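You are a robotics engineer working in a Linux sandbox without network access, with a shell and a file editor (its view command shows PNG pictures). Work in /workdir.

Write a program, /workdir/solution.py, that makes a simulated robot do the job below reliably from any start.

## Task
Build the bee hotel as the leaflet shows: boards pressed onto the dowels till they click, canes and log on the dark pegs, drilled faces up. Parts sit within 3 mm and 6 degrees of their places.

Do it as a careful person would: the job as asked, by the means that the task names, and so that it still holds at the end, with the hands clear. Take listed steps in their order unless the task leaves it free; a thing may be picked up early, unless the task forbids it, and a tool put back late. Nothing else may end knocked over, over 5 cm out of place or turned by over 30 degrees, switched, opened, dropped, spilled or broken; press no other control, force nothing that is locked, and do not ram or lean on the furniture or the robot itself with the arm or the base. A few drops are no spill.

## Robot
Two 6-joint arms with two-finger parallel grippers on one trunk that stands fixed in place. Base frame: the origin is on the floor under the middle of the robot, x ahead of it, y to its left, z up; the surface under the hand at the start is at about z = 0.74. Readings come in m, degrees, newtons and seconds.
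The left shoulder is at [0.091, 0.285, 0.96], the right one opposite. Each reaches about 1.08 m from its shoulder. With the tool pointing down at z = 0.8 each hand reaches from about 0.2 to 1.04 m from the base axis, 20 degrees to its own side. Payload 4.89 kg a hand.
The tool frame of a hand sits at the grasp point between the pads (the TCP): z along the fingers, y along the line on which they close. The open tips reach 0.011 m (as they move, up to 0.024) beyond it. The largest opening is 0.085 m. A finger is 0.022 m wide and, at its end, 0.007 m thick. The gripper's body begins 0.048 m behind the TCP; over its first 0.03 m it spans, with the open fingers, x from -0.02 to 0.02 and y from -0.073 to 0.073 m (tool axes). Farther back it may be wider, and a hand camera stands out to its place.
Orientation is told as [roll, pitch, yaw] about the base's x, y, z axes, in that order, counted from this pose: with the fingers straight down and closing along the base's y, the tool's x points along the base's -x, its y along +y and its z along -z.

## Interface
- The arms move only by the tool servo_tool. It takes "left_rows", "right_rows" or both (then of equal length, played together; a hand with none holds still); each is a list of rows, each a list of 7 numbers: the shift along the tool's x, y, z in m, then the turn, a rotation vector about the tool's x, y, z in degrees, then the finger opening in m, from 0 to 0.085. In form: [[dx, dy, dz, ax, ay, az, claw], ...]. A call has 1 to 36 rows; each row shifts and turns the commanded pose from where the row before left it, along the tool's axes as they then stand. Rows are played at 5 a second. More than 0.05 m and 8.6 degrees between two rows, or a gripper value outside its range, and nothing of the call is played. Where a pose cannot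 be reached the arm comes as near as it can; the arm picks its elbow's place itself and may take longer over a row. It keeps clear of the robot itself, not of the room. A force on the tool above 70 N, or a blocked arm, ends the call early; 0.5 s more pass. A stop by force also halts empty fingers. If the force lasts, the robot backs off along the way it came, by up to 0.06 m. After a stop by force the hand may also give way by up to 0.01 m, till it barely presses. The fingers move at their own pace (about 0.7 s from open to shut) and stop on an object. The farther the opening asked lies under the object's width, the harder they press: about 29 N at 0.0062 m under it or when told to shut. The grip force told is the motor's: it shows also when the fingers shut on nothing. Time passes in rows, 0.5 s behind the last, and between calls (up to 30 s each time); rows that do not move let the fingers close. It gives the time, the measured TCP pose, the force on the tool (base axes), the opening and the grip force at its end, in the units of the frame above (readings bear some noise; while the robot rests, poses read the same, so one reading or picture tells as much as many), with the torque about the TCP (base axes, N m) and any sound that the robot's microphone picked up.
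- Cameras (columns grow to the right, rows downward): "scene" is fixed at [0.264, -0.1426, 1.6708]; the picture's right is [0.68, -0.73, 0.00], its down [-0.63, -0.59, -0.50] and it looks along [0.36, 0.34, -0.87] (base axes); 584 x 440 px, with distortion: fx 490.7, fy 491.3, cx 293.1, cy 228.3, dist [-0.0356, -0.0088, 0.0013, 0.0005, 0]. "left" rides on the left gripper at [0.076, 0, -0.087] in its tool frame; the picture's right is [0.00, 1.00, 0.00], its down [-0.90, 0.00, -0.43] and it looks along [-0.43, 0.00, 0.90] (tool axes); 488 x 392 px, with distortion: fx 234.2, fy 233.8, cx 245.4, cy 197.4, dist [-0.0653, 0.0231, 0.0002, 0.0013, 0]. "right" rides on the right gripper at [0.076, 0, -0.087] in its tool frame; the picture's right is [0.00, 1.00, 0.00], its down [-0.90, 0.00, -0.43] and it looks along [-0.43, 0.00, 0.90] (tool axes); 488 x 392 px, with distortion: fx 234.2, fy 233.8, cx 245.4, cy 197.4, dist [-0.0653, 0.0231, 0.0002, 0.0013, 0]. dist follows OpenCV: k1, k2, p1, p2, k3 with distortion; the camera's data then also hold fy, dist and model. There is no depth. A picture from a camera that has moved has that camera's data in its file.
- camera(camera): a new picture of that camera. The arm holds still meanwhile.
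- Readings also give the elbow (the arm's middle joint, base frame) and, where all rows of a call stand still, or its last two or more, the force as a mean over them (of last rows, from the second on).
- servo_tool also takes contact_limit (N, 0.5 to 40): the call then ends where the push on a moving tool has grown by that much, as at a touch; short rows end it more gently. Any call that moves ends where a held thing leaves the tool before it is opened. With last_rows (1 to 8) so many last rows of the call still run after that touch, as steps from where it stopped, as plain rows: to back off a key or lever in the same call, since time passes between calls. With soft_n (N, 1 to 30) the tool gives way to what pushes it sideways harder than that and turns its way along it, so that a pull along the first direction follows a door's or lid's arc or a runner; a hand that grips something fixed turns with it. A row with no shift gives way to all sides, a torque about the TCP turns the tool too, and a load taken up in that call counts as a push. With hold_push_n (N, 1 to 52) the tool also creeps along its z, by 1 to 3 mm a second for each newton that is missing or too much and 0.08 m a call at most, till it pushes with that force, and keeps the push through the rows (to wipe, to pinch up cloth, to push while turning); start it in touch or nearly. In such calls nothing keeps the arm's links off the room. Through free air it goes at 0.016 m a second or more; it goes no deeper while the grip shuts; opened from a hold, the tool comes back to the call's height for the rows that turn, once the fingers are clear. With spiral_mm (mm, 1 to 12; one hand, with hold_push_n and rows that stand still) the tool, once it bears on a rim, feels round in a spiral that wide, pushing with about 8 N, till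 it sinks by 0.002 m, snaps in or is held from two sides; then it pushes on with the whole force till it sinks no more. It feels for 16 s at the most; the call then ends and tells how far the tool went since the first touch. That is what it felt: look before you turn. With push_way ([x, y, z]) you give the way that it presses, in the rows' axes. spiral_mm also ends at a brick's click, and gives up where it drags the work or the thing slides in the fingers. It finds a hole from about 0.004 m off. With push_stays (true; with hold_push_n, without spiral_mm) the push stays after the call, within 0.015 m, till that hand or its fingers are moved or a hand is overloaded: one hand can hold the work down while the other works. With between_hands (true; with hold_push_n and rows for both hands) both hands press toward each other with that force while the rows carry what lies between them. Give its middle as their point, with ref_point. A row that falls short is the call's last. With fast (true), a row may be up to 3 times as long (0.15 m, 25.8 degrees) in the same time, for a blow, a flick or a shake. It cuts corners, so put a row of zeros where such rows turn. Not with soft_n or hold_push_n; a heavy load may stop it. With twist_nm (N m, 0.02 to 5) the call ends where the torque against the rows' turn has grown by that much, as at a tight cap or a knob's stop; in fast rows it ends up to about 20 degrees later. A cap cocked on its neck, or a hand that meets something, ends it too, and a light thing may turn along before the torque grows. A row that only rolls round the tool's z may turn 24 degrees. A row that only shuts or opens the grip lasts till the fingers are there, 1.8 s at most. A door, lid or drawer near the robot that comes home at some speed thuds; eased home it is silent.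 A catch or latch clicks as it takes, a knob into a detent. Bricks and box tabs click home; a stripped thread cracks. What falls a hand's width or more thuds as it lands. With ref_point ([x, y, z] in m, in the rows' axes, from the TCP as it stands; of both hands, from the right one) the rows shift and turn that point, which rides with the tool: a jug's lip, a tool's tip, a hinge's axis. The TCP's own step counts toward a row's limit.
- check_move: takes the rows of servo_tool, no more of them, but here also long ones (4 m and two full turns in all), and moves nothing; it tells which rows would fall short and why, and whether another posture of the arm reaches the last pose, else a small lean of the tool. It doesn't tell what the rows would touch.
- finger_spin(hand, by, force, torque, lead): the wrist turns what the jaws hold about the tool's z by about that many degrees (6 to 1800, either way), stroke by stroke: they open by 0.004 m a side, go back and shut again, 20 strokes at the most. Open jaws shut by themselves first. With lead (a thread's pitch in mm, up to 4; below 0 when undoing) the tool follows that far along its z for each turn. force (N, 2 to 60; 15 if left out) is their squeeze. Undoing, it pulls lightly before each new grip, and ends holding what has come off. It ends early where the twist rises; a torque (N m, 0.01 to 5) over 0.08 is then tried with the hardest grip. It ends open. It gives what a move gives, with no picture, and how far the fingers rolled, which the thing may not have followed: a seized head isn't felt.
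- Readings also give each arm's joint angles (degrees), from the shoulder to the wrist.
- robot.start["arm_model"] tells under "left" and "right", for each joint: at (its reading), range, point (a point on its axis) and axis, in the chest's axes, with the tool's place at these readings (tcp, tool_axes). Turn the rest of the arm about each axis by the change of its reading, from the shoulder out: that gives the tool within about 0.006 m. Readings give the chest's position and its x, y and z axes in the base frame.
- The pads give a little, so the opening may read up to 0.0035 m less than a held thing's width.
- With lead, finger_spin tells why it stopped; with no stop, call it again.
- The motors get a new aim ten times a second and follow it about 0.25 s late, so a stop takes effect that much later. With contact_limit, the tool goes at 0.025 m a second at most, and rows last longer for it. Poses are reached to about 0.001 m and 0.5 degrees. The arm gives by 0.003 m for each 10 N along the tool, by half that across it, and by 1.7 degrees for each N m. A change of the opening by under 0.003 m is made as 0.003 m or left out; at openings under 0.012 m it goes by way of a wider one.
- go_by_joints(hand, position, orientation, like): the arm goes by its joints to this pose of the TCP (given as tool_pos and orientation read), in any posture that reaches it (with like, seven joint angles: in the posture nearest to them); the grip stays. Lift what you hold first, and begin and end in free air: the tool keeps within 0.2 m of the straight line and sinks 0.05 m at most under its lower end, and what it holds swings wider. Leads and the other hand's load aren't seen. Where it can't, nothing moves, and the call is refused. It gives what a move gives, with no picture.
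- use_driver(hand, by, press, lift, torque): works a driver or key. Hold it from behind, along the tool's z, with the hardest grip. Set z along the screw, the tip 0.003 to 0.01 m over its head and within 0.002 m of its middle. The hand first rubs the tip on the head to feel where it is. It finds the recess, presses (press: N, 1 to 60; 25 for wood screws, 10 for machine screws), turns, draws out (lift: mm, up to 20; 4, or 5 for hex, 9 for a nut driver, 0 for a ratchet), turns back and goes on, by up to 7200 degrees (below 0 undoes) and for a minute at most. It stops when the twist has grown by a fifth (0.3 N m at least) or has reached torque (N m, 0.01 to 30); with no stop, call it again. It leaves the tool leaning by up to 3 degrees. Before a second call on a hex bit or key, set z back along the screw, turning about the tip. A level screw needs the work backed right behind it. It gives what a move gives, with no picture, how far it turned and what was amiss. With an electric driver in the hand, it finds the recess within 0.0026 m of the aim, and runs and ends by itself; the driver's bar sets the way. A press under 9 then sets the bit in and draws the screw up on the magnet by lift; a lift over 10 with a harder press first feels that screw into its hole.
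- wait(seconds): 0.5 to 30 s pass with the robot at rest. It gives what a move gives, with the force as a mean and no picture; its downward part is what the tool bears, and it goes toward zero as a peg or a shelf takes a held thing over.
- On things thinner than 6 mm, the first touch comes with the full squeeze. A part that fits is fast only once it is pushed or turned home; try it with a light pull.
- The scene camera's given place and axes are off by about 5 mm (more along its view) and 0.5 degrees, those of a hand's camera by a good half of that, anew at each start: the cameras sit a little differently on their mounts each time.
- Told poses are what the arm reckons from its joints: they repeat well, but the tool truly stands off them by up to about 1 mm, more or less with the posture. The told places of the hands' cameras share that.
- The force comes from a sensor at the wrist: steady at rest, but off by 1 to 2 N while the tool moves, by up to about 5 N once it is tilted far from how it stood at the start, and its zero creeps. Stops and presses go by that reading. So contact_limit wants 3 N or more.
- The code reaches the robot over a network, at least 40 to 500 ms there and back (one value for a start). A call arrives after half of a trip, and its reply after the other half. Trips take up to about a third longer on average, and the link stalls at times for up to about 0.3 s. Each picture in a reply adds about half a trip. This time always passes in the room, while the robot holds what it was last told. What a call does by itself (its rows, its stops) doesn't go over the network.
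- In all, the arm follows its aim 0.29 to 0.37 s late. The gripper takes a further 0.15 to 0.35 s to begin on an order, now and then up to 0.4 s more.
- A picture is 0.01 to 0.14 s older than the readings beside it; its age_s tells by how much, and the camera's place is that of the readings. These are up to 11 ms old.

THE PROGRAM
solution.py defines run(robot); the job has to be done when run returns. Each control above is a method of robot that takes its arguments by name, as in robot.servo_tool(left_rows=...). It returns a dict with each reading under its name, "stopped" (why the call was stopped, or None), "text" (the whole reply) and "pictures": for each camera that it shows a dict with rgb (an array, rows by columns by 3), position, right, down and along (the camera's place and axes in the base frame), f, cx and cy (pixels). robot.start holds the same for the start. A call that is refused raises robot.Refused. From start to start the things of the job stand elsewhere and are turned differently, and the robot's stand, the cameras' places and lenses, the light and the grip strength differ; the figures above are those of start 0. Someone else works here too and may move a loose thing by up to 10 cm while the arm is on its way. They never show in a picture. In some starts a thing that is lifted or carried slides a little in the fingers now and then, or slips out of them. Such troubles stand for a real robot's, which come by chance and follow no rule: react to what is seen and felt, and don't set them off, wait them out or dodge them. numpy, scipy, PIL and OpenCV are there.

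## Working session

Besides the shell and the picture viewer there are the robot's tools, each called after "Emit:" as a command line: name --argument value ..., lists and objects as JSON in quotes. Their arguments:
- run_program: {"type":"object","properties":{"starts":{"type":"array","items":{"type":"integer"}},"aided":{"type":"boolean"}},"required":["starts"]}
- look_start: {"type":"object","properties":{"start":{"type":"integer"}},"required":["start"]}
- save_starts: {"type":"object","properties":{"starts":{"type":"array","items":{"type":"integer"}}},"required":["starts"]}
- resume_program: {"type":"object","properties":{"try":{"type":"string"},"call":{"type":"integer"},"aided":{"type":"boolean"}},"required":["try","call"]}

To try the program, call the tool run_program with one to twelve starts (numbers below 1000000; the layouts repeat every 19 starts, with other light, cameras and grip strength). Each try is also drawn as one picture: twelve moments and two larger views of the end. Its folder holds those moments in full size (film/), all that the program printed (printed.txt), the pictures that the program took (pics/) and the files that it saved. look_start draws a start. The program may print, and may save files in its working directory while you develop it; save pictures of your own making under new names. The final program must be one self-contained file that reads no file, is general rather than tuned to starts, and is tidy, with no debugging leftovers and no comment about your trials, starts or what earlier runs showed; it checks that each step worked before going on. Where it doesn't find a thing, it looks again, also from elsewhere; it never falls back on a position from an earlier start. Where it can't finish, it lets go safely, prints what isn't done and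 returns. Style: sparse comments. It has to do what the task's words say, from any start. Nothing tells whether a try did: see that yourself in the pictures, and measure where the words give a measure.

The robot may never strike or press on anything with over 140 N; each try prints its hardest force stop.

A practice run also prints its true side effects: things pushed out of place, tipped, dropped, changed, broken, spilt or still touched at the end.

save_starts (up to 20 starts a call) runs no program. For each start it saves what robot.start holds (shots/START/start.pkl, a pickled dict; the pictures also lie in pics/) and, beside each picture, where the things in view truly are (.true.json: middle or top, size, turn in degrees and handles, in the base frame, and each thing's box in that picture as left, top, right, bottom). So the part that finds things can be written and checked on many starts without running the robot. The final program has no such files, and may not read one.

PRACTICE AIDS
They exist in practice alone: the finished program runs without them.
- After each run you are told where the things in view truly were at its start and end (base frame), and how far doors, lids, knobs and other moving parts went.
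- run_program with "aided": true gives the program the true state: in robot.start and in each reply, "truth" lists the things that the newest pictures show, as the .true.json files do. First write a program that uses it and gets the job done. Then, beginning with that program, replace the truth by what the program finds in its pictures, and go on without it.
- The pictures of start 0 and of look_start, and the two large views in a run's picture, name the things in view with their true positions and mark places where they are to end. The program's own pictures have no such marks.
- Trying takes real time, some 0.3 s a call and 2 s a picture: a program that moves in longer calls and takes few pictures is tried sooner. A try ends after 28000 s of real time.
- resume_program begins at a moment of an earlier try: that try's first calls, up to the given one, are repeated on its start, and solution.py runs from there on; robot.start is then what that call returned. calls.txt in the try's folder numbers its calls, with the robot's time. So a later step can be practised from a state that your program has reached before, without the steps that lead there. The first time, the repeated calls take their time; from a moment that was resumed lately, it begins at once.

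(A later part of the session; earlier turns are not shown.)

Emit:
run_program --starts '[1]' --aided true

```text
start 1: the program ran to its end; ended at 183 s after 112 calls; force stops 0; side effects: none; picture: runs/014_start1/film.png
truly, at the start (base frame, m): back board middle [0.832, 0.268, 0.796], turned 4.0 degrees; cross board middle [0.615, 0.428, 0.783], turned -89.0 degrees; cross board middle [0.675, 0.43, 0.783], turned -89.0 degrees; cross board middle [0.735, 0.431, 0.783], turned -89.0 degrees; side board middle [0.704, 0.107, 0.783], turned -78.0 degrees; roof board middle [0.774, 0.595, 0.798], turned -128.0 degrees; side board middle [0.716, 0.048, 0.783], turned -78.0 degrees; roof board middle [0.826, 0.554, 0.798], turned -128.0 degrees; drilled block middle [0.921, 0.035, 0.782], turned 62.0 degrees; drilled block middle [0.644, -0.031, 0.782], turned -50.0 degrees; drilled log middle [0.669, 0.284, 0.782], turned -135.0 degrees; bamboo cane middle [0.732, -0.034, 0.794], turned -101.0 degrees; bamboo cane middle [0.723, -0.081, 0.794], turned -101.0 degrees; bamboo cane middle [0.713, -0.128, 0.794], turned -101.0 degrees; bamboo cane middle [0.779, -0.043, 0.794], turned -101.0 degrees; bamboo cane middle [0.77, -0.09, 0.794], turned -101.0 degrees
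truly, at the end (base frame, m): back board middle [0.832, 0.268, 0.796], turned 4.0 degrees; cross board middle [0.614, 0.43, 0.783], turned -89.0 degrees; cross board middle [0.675, 0.43, 0.783], turned -89.0 degrees; cross board middle [0.735, 0.431, 0.783], turned -89.0 degrees; side board middle [0.704, 0.107, 0.783], turned -78.0 degrees; roof board middle [0.774, 0.595, 0.798], turned -128.0 degrees; side board middle [0.716, 0.048, 0.783], turned -78.0 degrees; roof board middle [0.826, 0.554, 0.798], turned -128.0 degrees; drilled block middle [0.921, 0.035, 0.782], turned 62.0 degrees; drilled block middle [0.644, -0.031, 0.782], turned -50.0 degrees; drilled log middle [0.669, 0.284, 0.782], turned -135.0 degrees; bamboo cane middle [0.732, -0.034, 0.794], turned -101.0 degrees; bamboo cane middle [0.723, -0.081, 0.794], turned -101.0 degrees; bamboo cane middle [0.713, -0.128, 0.794], turned -101.0 degrees; bamboo cane middle [0.779, -0.043, 0.794], turned -101.0 degrees; bamboo cane middle [0.77, -0.09, 0.794], turned -101.0 degrees
1. 0.] [0.5 0.5 0. ] [0.07 1.27 0.17 | 0.20 0.00 -0.01]
10 [1. 1. 1.] [ 0.   0.5 -0.5] [-0.23 0.34 -0.03 | 0.21 -0.10 -0.01]
11 [0. 1. 1.] [ 0.   0.  -0.5] [0.27 0.62 0.16 | 0.22 -0.11 -0.01]
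12 [0. 0. 1.] [ 0.5 -0.5  0.5] [0.26 0.64 0.25 | 0.01 -0.20 0.00]
13 [0. 0. 1.] [ 0.  -0.5 -0.5] [0.38 0.68 0.15 | 0.01 0.28 0.00]
7 up [0.21 -0.68 -0.28 | -0.21 -0.26 -0.43] 0.74 0.012 [0]
7 away [0.56 -0.35 -1.00 | -0.14 0.03 0.11] 0.73 0.012 [0]
7 back [-0.30 -0.57 -1.38 | -0.11 -0.39 -0.69] 0.77 0.012 [0]
      > 44.6 left ["stopped in row 10 (left hand): the force on the tool changed by as much as was asked; the commanded pose now lies on the row's line, as far along as the tool got"]
7 up [-0.03 0.01 -0.03 | 0.45 -0.05 -0.51] 0.78 0.012 [0]
7 away [0.28 0.40 -0.89 | 0.49 0.22 0.11] 0.77 0.012 [0]
7 back [-0.03 -0.02 -0.05 | 0.35 0.00 -0.60] 0.78 0.012 [1]
      > 72.5 left ["stopped in row 7 (left hand): the force on the tool changed by as much as was asked; the commanded pose now lies on the row's line, as far along as the tool got"]
10 up [-0.85 0.45 -0.77 | 0.77 0.03 -0.58] 0.73 0.012 [1]
10 away [-0.42 0.74 -1.66 | 0.79 0.33 0.00] 0.8 0.012 [0]
10 back [-0.81 0.43 -0.72 | 0.75 0.07 -0.59] 0.75 0.012 [1]
      > 98.7 left ["stopped in row 10 (left hand): the force on the tool changed by as much as was asked; the commanded pose now lies on the row's line, as far along as the tool got"]
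10 up [1.07 1.46 -0.14 | 1.72 -0.38 -0.72] 0.85 0.012 [1]
10 away [1.42 1.61 0.38 | 1.57 -0.30 -0.14] 0.76 0.012 [2]
10 back [1.09 1.33 -0.10 | 1.60 -0.34 -0.75] 0.86 0.012 [1]
      > 126.4 left ["stopped in row 10 (left hand): the force on the tool changed by as much as was asked; the commanded pose now lies on the row's line, as far along as the tool got"]
13 up [-0.32 0.50 -0.39 | 0.88 0.07 -0.73] 0.81 0.012 [0]
13 away [0.02 0.73 -0.95 | 0.79 0.35 -0.04] 0.73 0.012 [1]
13 back [-0.37 0.27 -0.34 | 0.69 0.17 -0.77] 0.78 0.012 [0]
      > 155.0 left ["stopped in row 10 (left hand): the force on the tool changed by as much as was asked; the commanded pose now lies on the row's line, as far along as the tool got"]
13 up [-0.58 -1.26 -0.67 | -0.69 -0.13 -0.63] 0.76 0.012 [1]
13 away [-0.33 -1.04 0.26 | -0.73 -0.08 -0.22] 0.73 0.012 [1]
13 back [-0.60 -1.16 -0.72 | -0.60 -0.09 -0.68] 0.79 0.012 [1]
      > 181.7 left ["stopped in row 10 (left hand): the force on the tool changed by as much as was asked; the commanded pose now lies on the row's line, as far along as the tool got"]
```

```bash
cd /workdir && cut -c1-150 $(ls -d runs/* | tail -1)/printed.txt | head -24
```

```text
0 [1. 0. 0.] [-0. -0. -0.] [0.29 0.61 0.10 | 0.00 0.00 0.00]
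1 [-1. -1. -1.] [0. 0. 0.] [0.19 0.45 0.10 | 0.00 0.10 -0.00]
2 [0. 0. 1.] [0. 0. 0.] [0.10 0.65 0.40 | 0.00 0.10 -0.00]
3 [ 0.  1. -1.] [ 0.  0. -0.] [0.32 0.38 0.50 | 0.00 0.10 -0.00]
4 [0. 1. 0.] [-0.  0.  0.] [-0.14 0.55 0.40 | 0.00 0.10 -0.00]
5 [ 1. -1. -1.] [ 0. -0.  0.] [0.09 0.52 0.20 | 0.00 0.00 0.00]
6 [-1. -1.  0.] [ 0.  0. -0.] [-0.22 1.05 0.20 | 0.00 0.10 -0.00]
7 [-1. -1. -1.] [0.5 0.  0. ] [0.37 0.31 0.20 | -0.00 -0.10 0.00]
8 [-1.  0.  1.] [0.  0.  0.5] [0.08 0.49 0.20 | 0.00 -0.10 0.00]
9 [1. 1. 0.] [0.5 0.5 0. ] [0.07 1.27 0.17 | 0.20 0.00 -0.01]
10 [1. 1. 1.] [ 0.   0.5 -0.5] [-0.23 0.34 -0.03 | 0.21 -0.10 -0.01]
11 [0. 1. 1.] [ 0.   0.  -0.5] [0.27 0.62 0.16 | 0.22 -0.11 -0.01]
12 [0. 0. 1.] [ 0.5 -0.5  0.5] [0.26 0.64 0.25 | 0.01 -0.20 0.00]
13 [0. 0. 1.] [ 0.  -0.5 -0.5] [0.38 0.68 0.15 | 0.01 0.28 0.00]
7 up [0.21 -0.68 -0.28 | -0.21 -0.26 -0.43] 0.74 0.012 [0]
7 away [0.56 -0.35 -1.00 | -0.14 0.03 0.11] 0.73 0.012 [0]
7 back [-0.30 -0.57 -1.38 | -0.11 -0.39 -0.69] 0.77 0.012 [0]
      > 44.6 left ["stopped in row 10 (left hand): the force on the tool changed by as much as was asked; the commanded pose now lies on the row's lin
7 up [-0.03 0.01 -0.03 | 0.45 -0.05 -0.51] 0.78 0.012 [0]
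7 away [0.28 0.40 -0.89 | 0.49 0.22 0.11] 0.77 0.012 [0]
7 back [-0.03 -0.02 -0.05 | 0.35 0.00 -0.60] 0.78 0.012 [1]
      > 72.5 left ["stopped in row 7 (left hand): the force on the tool changed by as much as was asked; the commanded pose now lies on the row's line
10 up [-0.85 0.45 -0.77 | 0.77 0.03 -0.58] 0.73 0.012 [1]
10 away [-0.42 0.74 -1.66 | 0.79 0.33 0.00] 0.8 0.012 [0]
```

```bash
cd /workdir && ls && cat build.sh && cat src/a_geom.py src/b_view.py
```

```text
base.py
build.sh
cam.py
core.py
dev.py
exp1.py
exp2.py
exp3.py
exp4.py
exp5.py
lib.py
mont.py
pics
runs
shots
solution.py
src
start0
t1.py
t2.py
t3.py
t4.py
t5.py
t6.py
t7.py
t8.py
t9.py
tmp
truth.py
#!/bin/bash
cd /workdir; cat src/*.py "$@" > solution.py
"""Builds the bee hotel in the leaflet's order, finding every part with the hand cameras."""
import collections
import copy
import functools
import itertools

import cv2
import numpy as np
from scipy.spatial.transform import Rotation

# ---------------------------------------------------------------- poses

MM = 0.001
TABLE = 0.74
UP = np.array([0.0, 0.0, 1.0])
DOWN = np.diag([-1.0, 1.0, -1.0])


def pose(p=(0, 0, 0), R=None):
    T = np.eye(4)
    T[:3, 3] = p
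    if R is not None:
        T[:3, :3] = R
    return T


def turn(axes, degrees):
    return Rotation.from_euler(axes, degrees, degrees=True).as_matrix()


def flat(x, y, z, degrees=0.0):
    return pose((x, y, z), turn("z", degrees))


def nudge(v):
    return pose(v[:3], Rotation.from_rotvec(v[3:]).as_matrix())


def twist(T):
    return np.r_[T[:3, 3], Rotation.from_matrix(T[:3, :3]).as_rotvec()]


def inv(T):
    return pose(-T[:3, :3].T @ T[:3, 3], T[:3, :3].T)


def apply(T, P):
    return np.asarray(P, float) @ T[:3, :3].T + T[:3, 3]


def shifted(T, v):
    return pose(v) @ T


def raised(T, dz):
    return shifted(T, dz * UP)


def unit(v):
    return v / np.maximum(np.linalg.norm(v, axis=-1, keepdims=True), 1e-12)


def heading(v):
    return np.degrees(np.arctan2(v[1], v[0]))


def wrap(degrees, period=360):
    return (degrees + period / 2) % period - period / 2


def angle(a, b):
    return np.degrees(np.arccos(np.clip(unit(a) @ unit(b), -1, 1)))


# ---------------------------------------------------------------- shapes


class Solid:
    """A prism over an anticlockwise outline; levels are (height, scale) pairs. Given in mm."""

    def __init__(self, outline, levels, smooth=False, axes=np.eye(3)):
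        outline = np.asarray(outline, float)
        n, m, middle = len(outline), len(levels), outline.mean(0)
        rings = [np.c_[middle + (outline - middle) * k, np.full(n, z)] for z, k in levels]
        V = np.concatenate(rings) * MM
        i = np.arange(n)
        j = (i + 1) % n
        sides = [unit(np.cross(V[k * n + j] - V[k * n + i], V[k * n + n + i] - V[k * n + i])) for k in range(m - 1)]
        normals = np.r_[np.concatenate(sides), [-UP, UP]]
        self.depths = (normals * np.r_[V[:-n], V[[0, -1]]]).sum(1)
        self.normals, self.corners = normals @ axes.T, V @ axes.T
        foot, top = np.full(n, len(normals) - 2), np.full(n, len(normals) - 1)
        edges = []
        for k in range(m):
            below, above = (k * n - n + i if k else foot), (k * n + i if k < m - 1 else top)
            edges.append(np.c_[k * n + i, k * n + j, below, above, np.full(n, 0 < k < m - 1)])
            if k < m - 1:
                edges.append(np.c_[k * n + j, k * n + n + j, k * n + i, k * n + j, np.full(n, smooth)])
        self.edges = np.concatenate(edges)
        self.middle = self.corners.mean(0)
        self.radius = np.linalg.norm(self.corners - self.middle, axis=1).max()

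    def moved(self, T):
        new = copy.copy(self)
        new.normals, new.corners, new.middle = self.normals @ T[:3, :3].T, apply(T, self.corners), apply(T, self.middle)
        new.depths = self.depths + new.normals @ T[:3, 3]
        return new

    def hit(self, eye, rays, grow):
        """How far along each ray from the eye the solid begins; inf where it is missed."""
        out = np.full(len(rays), np.inf)
        along = (rays @ (self.middle - eye) / (rays * rays).sum(1)).clip(0)
        miss = np.linalg.norm(eye + rays * along[:, None] - self.middle, axis=1)
        near = np.flatnonzero(miss < self.radius + 2 * abs(grow))
        if len(near):
            slope = rays[near] @ self.normals.T
            slope[np.abs(slope) < 1e-12] = 1e-12
            t = (self.depths + grow - self.normals @ eye) / slope
            enter, leave = np.where(slope < 0, t, 0).max(1).clip(0), np.where(slope > 0, t, np.inf).min(1)
            out[near] = np.where(enter < leave, enter, np.inf)
        return out


class Shape:
    """Solids, and drilled holes that show only as outlines."""

    def __init__(self, solids, holes=()):
        self.solids, self.holes = list(solids), list(holes)
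        ends, planes, soft = [], [], []
        for solid in self.solids + self.holes:
            e = solid.edges
            if solid in self.holes:
                e = e[e[:, 3] == len(solid.normals) - 1][:, [0, 1, 3, 3, 4]]
            ends.append(solid.corners[e[:, :2]])
            planes.append(np.c_[solid.normals, solid.depths][e[:, 2:4]])
            soft.append(e[:, 4] > 0)
        self.ends, self.planes, self.soft = map(np.concatenate, (ends, planes, soft))
        self.corners = np.concatenate([s.corners for s in self.solids])
        self.middle = (self.corners.min(0) + self.corners.max(0)) / 2
        self.radius = np.linalg.norm(self.corners - self.middle, axis=1).max()
        self.wire = self.along(np.ones(len(self.ends), bool), 4 * MM)[0]

    def joined(self, other, T):
        return Shape(self.solids + [s.moved(T) for s in other.solids], self.holes + [s.moved(T) for s in other.holes])

    def along(self, chosen, step):
        a, d = self.ends[chosen, 0], self.ends[chosen, 1] - self.ends[chosen, 0]
        length = np.linalg.norm(d, axis=1)
        end = np.cumsum(length)
        s = np.arange(step / 2, length.sum(), step)
        k = np.searchsorted(end, s).clip(0, len(end) - 1)
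        return a[k] + d[k] * (1 - (end[k] - s) / length[k])[:, None], unit(d[k])

    def outline(self, eye, step):
        """Points and directions along the edges that face the eye."""
        front = self.planes[..., :3] @ eye > self.planes[..., 3]
        return self.along(np.where(self.soft, front[:, 0] ^ front[:, 1], front.any(1)), step)

    def hit(self, eye, rays, grow=0.0):
        return np.min([s.hit(eye, rays, grow) for s in self.solids], axis=0)

    def distance(self, P):
        return min((P @ s.normals.T - s.depths).max(1).min() for s in self.solids)


def gap(a, Ta, b, Tb, enough=0.03):
    """About the least distance between two shapes, up to enough; below 0 where they overlap."""
    T = inv(Ta) @ Tb
    least = enough
    for one, other, into in ((a, b, T), (b, a, inv(T))):
        P = apply(into, other.wire)
        P = P[np.linalg.norm(P - one.middle, axis=1) < one.radius + enough]
        if not len(P):
            break
        least = min(least, one.distance(P))
    return least


def box(lx, ly, z0, z1, x=0, y=0, degrees=0):
    outline = np.array([[-1, -1], [1, -1], [1, 1], [-1, 1]]) * [lx / 2, ly / 2]
    return Solid(outline @ turn("z", degrees)[:2, :2].T + [x, y], [(z0, 1), (z1, 1)])


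def rod(diameter, levels, x=0, y=0, n=12):
    a = np.arange(n) * 2 * np.pi / n
    r = diameter / 2 / np.cos(np.pi / n) ** 0.6
    return Solid(np.c_[x + r * np.cos(a), y + r * np.sin(a)], levels, smooth=True)


def hole(diameter, x=0, y=0):
    return rod(diameter, [(84.9, 1), (85.1, 1)], x, y)


def tip(opening):
    """How far the finger tips reach beyond the TCP."""
    return 0.024 - 0.057 * (1 - np.sqrt(1 - ((opening / 2 - 0.006) / 0.057) ** 2))


@functools.lru_cache(None)
def gripper(opening_mm, whole=False):
    h, t = opening_mm / 2, tip(opening_mm * MM) / MM
    across = np.array([[0, 0, 1.0], [1, 0, 0], [0, 1, 0]])
    profiles = [
        ([(h, t - 41), (h + 7, t - 41), (h + 7, t), (h, t)], 11),
        ([(h + 7, t - 45), (h + 14, t - 45), (h + 14, t - 7), (h + 7, t - 7)], 8),
        ([(h, t - 56), (h + 36, t - 56), (h + 33, t - 47), (h + 16, t - 40), (h, t - 40)], 14),
        ([(7, -100), (76, -100), (76, -78), (h + 36, t - 54), (h, t - 54), (7, -82)], 18),
    ]
    solids = [Solid(p, [(-w, 1), (w, 1)], axes=turn("z", a) @ across) for p, w in profiles for a in (0, 180)]
    solids.append(Solid([(-45, -100), (45, -100), (28, -54), (16, -48), (-16, -48), (-28, -54)], [(-22, 1), (22, 1)], axes=across))
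    if whole:
        solids += [rod(90, [(-290, 1), (-85, 1)]), box(55, 40, -120, -72, x=73), box(28, 50, -130, -75, x=-42)]
    return Shape(solids)


# ---------------------------------------------------------------- the kit

SIZE = {
    "cane": (18, 18, 85),
    "log": (44, 44, 85),
    "block": (47, 47, 85),
    "cross": (95, 12, 70),
    "side": (104, 12, 70),
    "roof": (100, 12, 100),
}
ROUND = ("cane", "log")
DOWEL_SPAN = {"cross": 28, "side": 38, "roof": 33}
PLATE = 0.012
PIN = 0.016


Step = collections.namedtuple("Step", "kind place depth along aside")


def part(kind, x, y, degrees=0, depth=28, along=0, aside=(0, 0)):
    """A place on the back board (mm, y toward the ridge), the grip for it, and the detour round its neighbours."""
    return Step(kind, flat(x * MM, y * MM, 0, degrees), depth, along, np.r_[aside, 0] * MM)


STEPS = (
    [part("cane", x, -8.5, aside=(3, 0)) for x in (-38, -19, 0, 19, 38)]
    + [part("cross", 0, -8.5 + 16 * s, depth=7, aside=(0, 3 * s)) for s in (-1, 1)]
    + [part("cross", 0, -84.5)]
    + [part("side", 54 * s, -38.5, 90, along=-14, aside=(3 * s, 0)) for s in (-1, 1)]
    + [part("block", 23.75 * s, -54.5, 45 - 45 * s, depth=13) for s in (-1, 1)]
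    + [part("log", 0, 38.3, 90)]
    + [part("cane", 33.45 * s, 24.4, -28 * s, depth=14, aside=(2 * s, 2)) for s in (-1, 1)]
    + [part("roof", 39.95 * s, 42.5, -45 * s, depth=13, aside=(4 * s, 0)) for s in (-1, 1)]
)


def make_shapes():
    tall = [(0, 1), (85, 1)]
    grid = itertools.product((-1, 0, 1), repeat=2)
    shapes = {kind: Shape([box(*SIZE[kind][:2], 0, SIZE[kind][2])]) for kind in DOWEL_SPAN}
    shapes["cane"] = Shape([rod(18, tall, n=16)], [hole(11)])
    shapes["log"] = Shape([rod(44, tall, n=24)], [hole(7)])
    shapes["block"] = Shape([box(47, 47, 0, 85)], [hole(6 if i * j else 8, 14 * i, 14 * j) for i, j in grid])
    eave = [(60, 14), (71.1, 2.9), (79.6, 11.4), (60, 31)]
    plate = [(60, -90.5), (60, 31), (0, 91), (-60, 31), (-60, -90.5)]
    solids = [Solid(p, [(-12, 1), (0, 1)]) for p in (plate, eave, [(-x, y) for x, y in eave[::-1]])]
    solids.append(box(12, 12, 0, 100, 0, 82.5, 45))
    for kind, T, *_ in STEPS:
        if kind in ROUND:
            solids.append(rod(9.7, [(0, 1), (12, 1), (16, 0.5)], *T[:2, 3] / MM))
        elif kind in DOWEL_SPAN:
            for s in (-1, 1):
                x, y, _ = apply(T, (s * DOWEL_SPAN[kind] * MM, 0, 0)) / MM
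                solids.append(rod(6, [(0, 1), (12, 1), (14.5, 0.6)], x, y, 8))
    shapes["back"] = Shape(solids)
    return shapes


SHAPES = make_shapes()


class Thing:
    """A part at a pose; what lies under floor is hidden."""

    def __init__(self, kind, T, floor=TABLE, shape=None):
        self.kind, self.T, self.floor, self.shape = kind, T, floor, shape or SHAPES[kind]

    @property
    def middle(self):
        return apply(self.T, self.shape.middle)



def hold(kind, depth, along=0, lean=0):
    """The tool's pose in the frame of a thing that it holds by the top, closing along the thing's y. Given in mm."""
    _, width, height = SIZE[kind]
    return pose((along * MM, 0, (height - depth) * MM), turn("y", lean) @ DOWN) @ pose((0, 0, -tip(width * MM)))

# ---------------------------------------------------------------- pictures

MOUNT = pose((0.076, 0, -0.087), turn("zy", [90, -25.42]))


class View:
    """A hand camera's picture, with the shape of that hand and the correction of the camera's pose."""

    def __init__(self, picture, hand, fix):
        u, _, v = np.linalg.svd(np.array([picture["right"], picture["down"], picture["along"]], float).T)
        self.told, self.fix = pose(picture["position"], u @ v), fix
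        self.tool = self.told @ inv(MOUNT)
        self.hand = hand
        self.focal = np.array([picture["f"], picture.get("fy", picture["f"])])
        self.centre = np.array([picture["cx"], picture["cy"]])
        self.dist = np.array(picture.get("dist", np.zeros(5)), float)
        self.rgb = np.asarray(picture["rgb"], np.float32)[..., :3]
        self.size = np.array(self.rgb.shape[1::-1])

    @property
    def T(self):
        return self.told @ self.fix

    def project(self, P):
        T = self.T
        c = (P - T[:3, 3]) @ T[:3, :3]
        depth = np.maximum(c[..., 2], 1e-3)
        x, y = c[..., 0] / depth, c[..., 1] / depth
        r = np.minimum(x * x + y * y, 4)
        k1, k2, p1, p2, k3 = self.dist
        g = 1 + r * (k1 + r * (k2 + r * k3))
        uv = [x * g + 2 * p1 * x * y + p2 * (r + 2 * x * x), y * g + p1 * (r + 2 * y * y) + 2 * p2 * x * y]
        return np.stack(uv, -1) * self.focal + self.centre

    def sees(self, P, blockers=(), grow=0.5 * MM):
        """Which points are in the picture, and not behind the hand or a blocker."""
        uv = self.project(P)
        seen = ((uv > 3) & (uv < self.size - 4)).all(1)
        eye = self.T[:3, 3]
        for shape, T, by in [(self.hand, self.tool, 0.5 * MM)] + [(s, T, grow) for s, T in blockers]:
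            if seen.any():
                seen[seen] = shape.hit(apply(inv(T), eye), (P[seen] - eye) @ T[:3, :3], by) > 1
        return seen

    def edges(self, shape, T, blockers, floor, pixels=2.5):
        """The shape's visible edges as points and directions in its own frame."""
        eye = apply(inv(T), self.T[:3, 3])
        P, D = shape.outline(eye, pixels * np.linalg.norm(eye - shape.middle) / self.focal[0])
        W = apply(T, P)
        keep = (W[:, 2] > floor + 2 * MM) & self.sees(W, blockers)
        if keep.any():
            keep[keep] = shape.hit(eye, P[keep] - eye, -0.2 * MM) > 1
        return P[keep], D[keep]

    def match(self, W, directions, reach):
        """Looks across each edge point for a step in colour: normals, places along them, strengths, weights."""
        uv = self.project(W)
        tangent = self.project(W + 1e-4 * directions) - uv
        stretch = np.linalg.norm(tangent, axis=1) * np.linalg.norm(W - self.T[:3, 3], axis=1) / (1e-4 * self.focal[0])
        tangent = unit(tangent)
        normal = tangent[:, ::-1] * [1, -1]
        offsets = np.arange(-reach - 1.5, reach + 1.6, 0.5)
        line = uv[:, None] + offsets[:, None] * normal[:, None]
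        profile = sum(sample(self.rgb, line + k * tangent[:, None], cv2.INTER_CUBIC) for k in (-1, 0, 1)) / 3
        step = profile[:, 4:] - profile[:, :-4] + profile[:, 3:-1] - profile[:, 1:-3]
        g = np.linalg.norm(step, axis=2) / np.sqrt(profile[:, 2:-2].clip(0).sum(2) + 40)
        offsets = offsets[3:-3]
        peaks = (g[:, 1:-1] > g[:, :-2]) & (g[:, 1:-1] >= g[:, 2:])
        k = np.argmax(peaks * g[:, 1:-1] * np.exp(-((offsets / reach) ** 2)), 1)
        i = np.arange(len(k))
        a, b, c = g[i, k], g[i, k + 1], g[i, k + 2]
        found = peaks[i, k]
        offset = offsets[k] + 0.25 * (a - c) / np.minimum(a - 2 * b + c, -1e-6)
        return normal, (uv * normal).sum(1) + offset * found, found * np.clip((b - 0.4) / 1.2, 0, 1), stretch.clip(0, 1)

    def errors(self, W, normal, target):
        """Pixel errors across the edges, and their gradients by the points."""
        here = (self.project(W) * normal).sum(1)
        gradient = np.stack([(self.project(W + d) * normal).sum(1) - here for d in np.eye(3) * 1e-5], 1) / 1e-5
        return here - target, gradient


def sample(image, uv, mode=cv2.INTER_LINEAR):
    uv = uv.astype(np.float32)
    return cv2.remap(image, uv[..., 0], uv[..., 1], mode, borderMode=cv2.BORDER_REPLICATE)


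def freedom(mm, degrees):
    return np.r_[np.array(mm) * MM, np.radians(degrees)]


RESTING = freedom((30, 30, 0.5), (0.1, 0.1, 20))
HELD = freedom((8, 0.5, 8), (0.4, 10, 0.4))
SEATED = freedom((1.5, 1.5, 1), (2, 2, 1))
LOOSE = freedom((10, 10, 10), (10, 10, 10))
CAMERA = freedom((3, 3, 3), (0.4, 0.4, 0.4))


def levers(W, gradient, frame):
    return np.c_[gradient @ frame[:3, :3], np.cross(W - frame[:3, 3], gradient) @ frame[:3, :3]]


def fit(thing, views, others=(), free=RESTING, frame=None, reaches=(6, 4, 2.5, 1.5), calibrate=False):
    """Moves the thing's outline onto the edges in the views: its pose, and the share of edges that agree.

    free is the expected error along and about the axes of frame. With calibrate, the views' common
    camera correction is refined in place as well.
    """
    frame = pose(thing.middle) if frame is None else frame
    others = [o for o in others if o is not thing]
    spread = np.r_[free, CAMERA if calibrate else np.full(6, 1e-9)]
    v = np.r_[np.zeros(6), twist(views[0].fix) if calibrate else np.zeros(6)]
    T, share = thing.T, 0.0
    for reach in reaches:
        found = []
        for view in views:
            P, D = view.edges(thing.shape, T, [(o.shape, o.T) for o in others], thing.floor)
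            if len(P):
                found.append((view, P, *view.match(apply(T, P), D @ T[:3, :3].T, reach)))
        if sum(len(f[1]) for f in found) < 12:
            return thing.T, 0.0
        strength, length = (np.concatenate([f[k] for f in found]) for k in (4, 5))
        for _ in range(4):
            errors, rows = [], []
            for view, P, normal, target, *_ in found:
                W = apply(T, P)
                error, gradient = view.errors(W, normal, target)
                errors.append(error)
                rows.append(np.c_[levers(W, gradient, frame), -levers(W, gradient, view.T)])
            error, J = np.concatenate(errors), np.concatenate(rows) * spread
            weight = strength * length / (1 + (error / (0.3 * reach)) ** 2) / (0.5 * reach) ** 2
            v -= spread * np.linalg.solve(J.T * weight @ J + np.eye(12), J.T @ (weight * error) + v / spread)
            T = frame @ nudge(v[:6]) @ inv(frame) @ thing.T
            if calibrate:
                views[0].fix[:] = nudge(v[6:])
        share = float(np.average(strength * (np.abs(error) < 0.9), weights=length))
    return T, share
```

```bash
cd /workdir && cat src/c_detect.py src/d_arm.py
```

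```text
# ---------------------------------------------------------------- finding things

CELL = 1.5 * MM
BENCH = np.array([[0.42, -0.42], [1.14, 0.8]])
TONES = np.array([[0, 1, 0], [1, -1, 0], [0, -1, 1]], np.float32).T

# Brightness, redness and blueness against the table's, as logarithms.
COLOURS = {
    "back": (0.58, -0.19, 0.13),
    "cross": (0.55, -0.19, 0.13),
    "log": (0.62, -0.18, 0.13),
    "block": (0.47, -0.06, 0.01),
    "side": (0.17, -0.78, 0.72),
    "roof": (-0.69, 0.76, 0.21),
    "cane": (0.4, -0.16, -0.22),
}

# The height of each kind's foot where it is laid out, and the height up to which its rack hides it.
STORED = {"back": (TABLE + PLATE, TABLE), "cane": (0.752, 0.752), "log": (TABLE, TABLE), "block": (TABLE, TABLE)}
STORED.update({kind: (0.748, 0.772) for kind in DOWEL_SPAN})


def grid(area, z, cell):
    x, y = np.mgrid[area[0, 0]:area[1, 0]:cell, area[0, 1]:area[1, 1]:cell]
    return np.stack([x, y, np.full(x.shape, z)], -1)


@functools.lru_cache(16)
def tones(view):
    """The picture in colours relative to the table's, and a mask of what the hand leaves free."""
    P = grid(BENCH + [[0.1], [-0.12]], TABLE, 0.01).reshape(-1, 3)
    image = np.log(view.rgb + 4) @ TONES
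    table = np.median(sample(image, view.project(P[view.sees(P)])[None])[0], 0)
    mask = np.ones(image.shape[:2], np.float32)
    for solid in view.hand.solids:
        P = solid.corners[solid.edges[:, :2]]
        P = (P[:, :1] + np.linspace(0, 1, 12)[:, None] * (P[:, 1:] - P[:, :1])).reshape(-1, 3)
        uv = view.project(apply(view.tool, P[apply(inv(MOUNT), P)[:, 2] > 0.02]))
        cv2.fillConvexPoly(mask, cv2.convexHull(uv.astype(np.int32)), 0)
    return image - table, cv2.erode(mask, np.ones((7, 7)), borderValue=0)


def likeness(image, colour):
    spread = np.array([0.4, 0.07, 0.07]) + np.array([0, 0.25, 0.25]) * np.hypot(*colour[1:])
    return np.exp(-0.5 * (((image - colour) / spread) ** 2).sum(-1)).astype(np.float32)


def level(view, area, z):
    """The view's tones laid onto a level plane, and how well it sees each cell."""
    P = grid(area, z, CELL)
    image, mask = tones(view)
    uv = view.project(P).astype(np.float32)
    nearness = (0.35 / np.linalg.norm(P - view.T[:3, 3], axis=2)).astype(np.float32)
    return sample(image, uv), cv2.remap(mask, uv, None, cv2.INTER_NEAREST) * nearness**3


def evidence(views, area, z, colour):
    """Maps over a level plane, as means of the views: edge directions at doubled angles, and likeness in colour."""
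    total, weights = 0, 0.1
    for view in views:
        image, weight = level(view, area, z)
        gx, gy = (cv2.Sobel(image, -1, *d) * [1, 2, 2] / 8 for d in ((0, 1), (1, 0)))
        xx, xy, yy = (gx * gx).sum(2), (gx * gy).sum(2), (gy * gy).sum(2)
        scale = xx + yy + 0.07**2
        total = total + weight * np.stack([(xx - yy) / scale, 2 * xy / scale, likeness(image, colour)])
        weights = weights + weight
    return [cv2.GaussianBlur(m.astype(np.float32), (0, 0), 0.7) for m in total / weights]


def candidates(kind, rest, colour, views, area, count):
    """The poses, moved and turned on the level from rest, whose outline and colour from above fit the views best."""
    shape = Shape(SHAPES[kind].solids[:1], SHAPES[kind].holes)
    eye = apply(inv(rest), 50 * UP)
    P, D = shape.outline(eye, MM)
    P, D = apply(rest, P), D @ rest[:3, :3].T
    z = np.bincount(np.round(P[:, 2] / MM).astype(int)).argmax() * MM
    on = np.flatnonzero((np.abs(P[:, 2] - z) < 2 * MM) & (np.abs(D[:, 2]) < 0.1))
    on = on[:: len(on) // 60 + 1]
    P, across = P[on], 2 * np.arctan2(D[on, 0], -D[on, 1])
    face = grid(np.array([[-1, -1], [1, 1]]) * shape.radius * 2, z - MM, CELL).reshape(-1, 3)
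    face = face[np.isfinite(shape.hit(eye, apply(inv(rest), face) - eye, -MM))]
    face = face[np.random.default_rng(0).permutation(len(face))[:40]]
    cos, sin, like = evidence(views, area, z, colour)
    cells = np.flatnonzero(cv2.blur(like, (13, 13)) > 0.12)

    def around(image, cells, offsets):
        return image.take(cells[:, None] + np.round(offsets[:, :2] / CELL).astype(int) @ [image.shape[1], 1], mode="wrap")

    upright = rest[2, 2] > 0.9
    span = 360 if kind == "back" else 1 if upright and kind in ROUND else 90 if upright and kind == "block" else 180
    best, turns = np.zeros_like(like), np.zeros_like(like)
    for degrees in np.arange(0, span, 4):
        R, double = turn("z", degrees), across + 2 * np.radians(degrees)
        filled = around(like, cells, face @ R.T).mean(1)
        good = np.argsort(filled)[-6000:]
        edges = around(cos, cells[good], P @ R.T) @ np.cos(double) + around(sin, cells[good], P @ R.T) @ np.sin(double)
        score = filled[good] * edges / len(P)
        better = score > best.flat[cells[good]]
        best.flat[cells[good][better]], turns.flat[cells[good][better]] = score[better], degrees
    peaks = np.argwhere((best == cv2.dilate(best, np.ones((11, 11)))) & (best > 0.02))
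    peaks = sorted(map(tuple, peaks), key=lambda p: -best[p])[:count]
    return [(float(best[p]), flat(*(area[0] + np.array(p) * CELL), 0, turns[p]) @ rest) for p in peaks]


def detect(kind, count, views, known, area=BENCH):
    """Up to count things of a kind, apart from the known ones."""
    foot, floor = STORED[kind]
    rated = []
    for score, T in candidates(kind, pose(foot * UP), COLOURS[kind], views, area, count + 3):
        thing = Thing(kind, T, floor)
        thing.T, share = fit(thing, views, known, reaches=(4, 3, 2))
        note("candidate", kind, show(thing.T), score, share)  #dev
        if share > 0.55 and score * share > 0.06:
            rated.append((score * share, thing))
    found = []
    for _, thing in sorted(rated, key=lambda r: -r[0]):
        if len(found) < count and all(gap(thing.shape, thing.T, o.shape, o.T) > -2 * MM for o in found + known):
            found.append(thing)
    return found


def clutter(views):
    """For each cell of the bench, how far it lies within (above 0) or from (below 0) anything that is not bare table."""
    bare, seen = 0, 0
    for view in views:
        image, weight = level(view, BENCH, TABLE)
        image = cv2.blur(image, (5, 5))
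        bare = bare + weight * ((np.hypot(image[..., 1], image[..., 2]) < 0.11) & (np.abs(image[..., 0]) < 0.6))
        seen = seen + weight
    free = cv2.medianBlur(np.uint8(bare > 0.4 * seen + 0.02), 19)
    return CELL * (cv2.distanceTransform(1 - free, cv2.DIST_L2, 5) - cv2.distanceTransform(free, cv2.DIST_L2, 5))


# ---------------------------------------------------------------- arms

OPEN = 0.085
CLEAR = 0.872
LEAST_STEP = freedom((1, 1, 1), (0.5, 0.5, 0.5))

Load = collections.namedtuple("Load", "kind H")


class Trouble(Exception):
    """A step did not go as it should."""


def facing(yaw, lean=0):
    """The tool's axes with the camera behind it and the fingers leaning ahead, both along yaw."""
    return turn("yz", [-lean, yaw]) @ DOWN


class Arm:
    def __init__(self, robot, name):
        self.robot, self.name = robot, name
        self.side = 1 if name == "left" else -1
        self.rest = pose((0.45, 0.1 + 0.55 * self.side, 1.08), DOWN)
        self.fix = np.eye(4)
        self.claw, self.load, self.snaps = OPEN, None, 0
        self.read(robot.start)
        model = robot.start["arm_model"][name]
        chest = pose(robot.start["chest position"], np.array(robot.start["chest axes"]).T)
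        points, across = np.array(model["point"]), np.array(model["axis"][1])
        in_plane = points - np.outer(points @ across, across)
        self.base = apply(chest, points[0])
        self.length = sum(np.linalg.norm(in_plane[b] - in_plane[a]) for a, b in ((1, 3), (3, 4)))
        self.offset = abs((points[5] - points[0]) @ across)
        wrist = model["tcp"] - points[5]
        self.wrist, self.hand = abs(wrist @ model["axis"][5]), abs(wrist @ model["axis"][6])

    def read(self, reply):
        self.T = pose(reply[self.name + "_tool_pos"], turn("xyz", reply[self.name + "_orientation"]) @ DOWN)
        self.force = np.array(reply[self.name + "_ft_force"])
        self.opening = reply[self.name + "_finger_gap"]
        self.snaps += sum(line.startswith("heard") and ("snap" in line or "click" in line) for line in reply["text"].splitlines())
        log_reply(self, reply)  #dev

    def posture(self, T):
        """For a tool pose: the arm's spare length, its heading and the roll of its last joint."""
        w = T[:3, 3] - self.hand * T[:3, 2] - self.base
        swing = np.arctan2(w[1], w[0]) + self.side * np.arcsin(min(self.offset / np.hypot(w[0], w[1]), 1))
        across = np.array([-np.sin(swing), np.cos(swing), 0])
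        ahead = unit(np.cross(T[:3, 2], across))
        spare = self.length - np.linalg.norm(w - self.wrist * ahead + self.side * self.offset * across)
        return spare, np.degrees(swing), np.degrees(np.arctan2(-ahead @ T[:3, 1], -ahead @ T[:3, 0]))

    def reaches(self, *poses, spare=0.012):
        return all(p[0] > spare and abs(p[2]) < 160 for p in map(self.posture, poses))

    def split(self, T):
        """A pose as position, lean and a yaw that is unwound like the last joint."""
        axis = np.cross(-UP, T[:3, 2])
        lean = unit(axis) * np.radians(angle(-UP, T[:3, 2]))
        _, swing, roll = self.posture(T)
        yaw = heading(Rotation.from_rotvec(-lean).apply(-T[:3, 0]))
        return np.r_[T[:3, 3], lean, swing + roll + wrap(yaw - swing - roll)]

    def shape(self):
        hand = gripper(round(self.opening / MM))
        return hand.joined(SHAPES[self.load.kind], self.load.H) if self.load else hand

    def above(self, T):
        """The pose, raised till hand and load clear all that stands on the table."""
        return raised(T, max(CLEAR - apply(T, self.shape().corners)[:, 2].min(), 0))

    def play(self, rows, **options):
        rows = [[*map(float, row), self.claw] for row in rows]
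        reply = self.robot.servo_tool(**{self.name + "_rows": rows}, **options)
        self.read(reply)
        if self.load and self.opening < (SIZE[self.load.kind][1] - 4) * MM:
            kind, self.load = self.load.kind, None
            raise Trouble(f"the {kind} left the {self.name} hand")
        return reply["stopped"]

    def move(self, *targets, pace=0.04, **options):
        """Goes straight from target to target in the servo's least steps. Returns why it stopped, if it did."""
        T, rows = self.T, []
        for start, target in zip((T, *targets), targets):
            a, b = self.split(start), self.split(target)
            degrees = np.degrees(np.linalg.norm(b[3:6] - a[3:6])) + abs(b[6] - a[6])
            n = int(np.ceil(max(np.linalg.norm(b[:3] - a[:3]) / pace, degrees / 7.5, 1)))
            steps = np.r_[0.35, 0.7, np.ones(n - 2), 0.7, 0.35] if n > 2 and pace > 0.01 else np.ones(n)
            for c in a + np.outer(np.cumsum(steps) / steps.sum(), b - a):
                aim = pose(c[:3], Rotation.from_rotvec(c[3:6]).as_matrix() @ turn("z", c[6]) @ DOWN)
                row = np.round(twist(inv(T) @ aim) / LEAST_STEP) * LEAST_STEP
                if row.any():
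                    T = T @ nudge(row)
                    rows.append([*row[:3], *np.degrees(row[3:])])
        for first in range(0, len(rows), 36):
            stopped = self.play(rows[first:first + 36], **options)
            if stopped:
                return stopped
        return None

    def go(self, *targets, **options):
        """A move that has to arrive."""
        stopped = self.move(*targets, **options)
        if stopped or np.linalg.norm(self.T[:3, 3] - targets[-1][:3, 3]) > 6 * MM:
            raise Trouble(f"the {self.name} hand did not get where it should: {stopped}")

    def lower(self, T):
        self.go(T, pace=0.01, contact_limit=5)

    def align(self, T, point):
        """Turns the tool as T, then brings a point of the tool's frame to where T has it."""
        self.go(T)
        for _ in range(2):
            self.go(shifted(self.T, apply(T, point) - apply(self.T, point)))

    def feel(self, depth, limit=5):
        """Goes down by depth at most. Returns whether it touched."""
        return bool(self.move(raised(self.T, -depth), pace=0.004, contact_limit=limit))

    def push(self, force, **options):
        self.play(np.zeros((6, 6)), hold_push_n=force, **options)

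    def grip(self, claw):
        self.claw = float(np.clip(claw, 0, OPEN))
        self.play(np.zeros((2, 6)))

    def release(self, by):
        self.load = None
        self.grip(self.opening + by)

    def look(self):
        view = View(self.robot.camera(camera=self.name)["pictures"][self.name], self.shape(), self.fix)
        self.T = view.tool
        return view

    def viewpoint(self, P, yaw, distance, lean=0):
        """A pose with P in the free part of the picture; the tool leans further ahead where that is needed to reach."""
        yaw += heading(P - self.base)
        for lean in range(lean, 45, 5):
            R = facing(yaw, lean)
            ray = R @ MOUNT[:3, :3] @ unit(np.array([0, -0.35 if self.load else -0.15, 1]))
            T = self.above(pose(P - distance * ray - R @ MOUNT[:3, 3], R))
            if self.reaches(T, spare=0.03):
                return T
        return None
```

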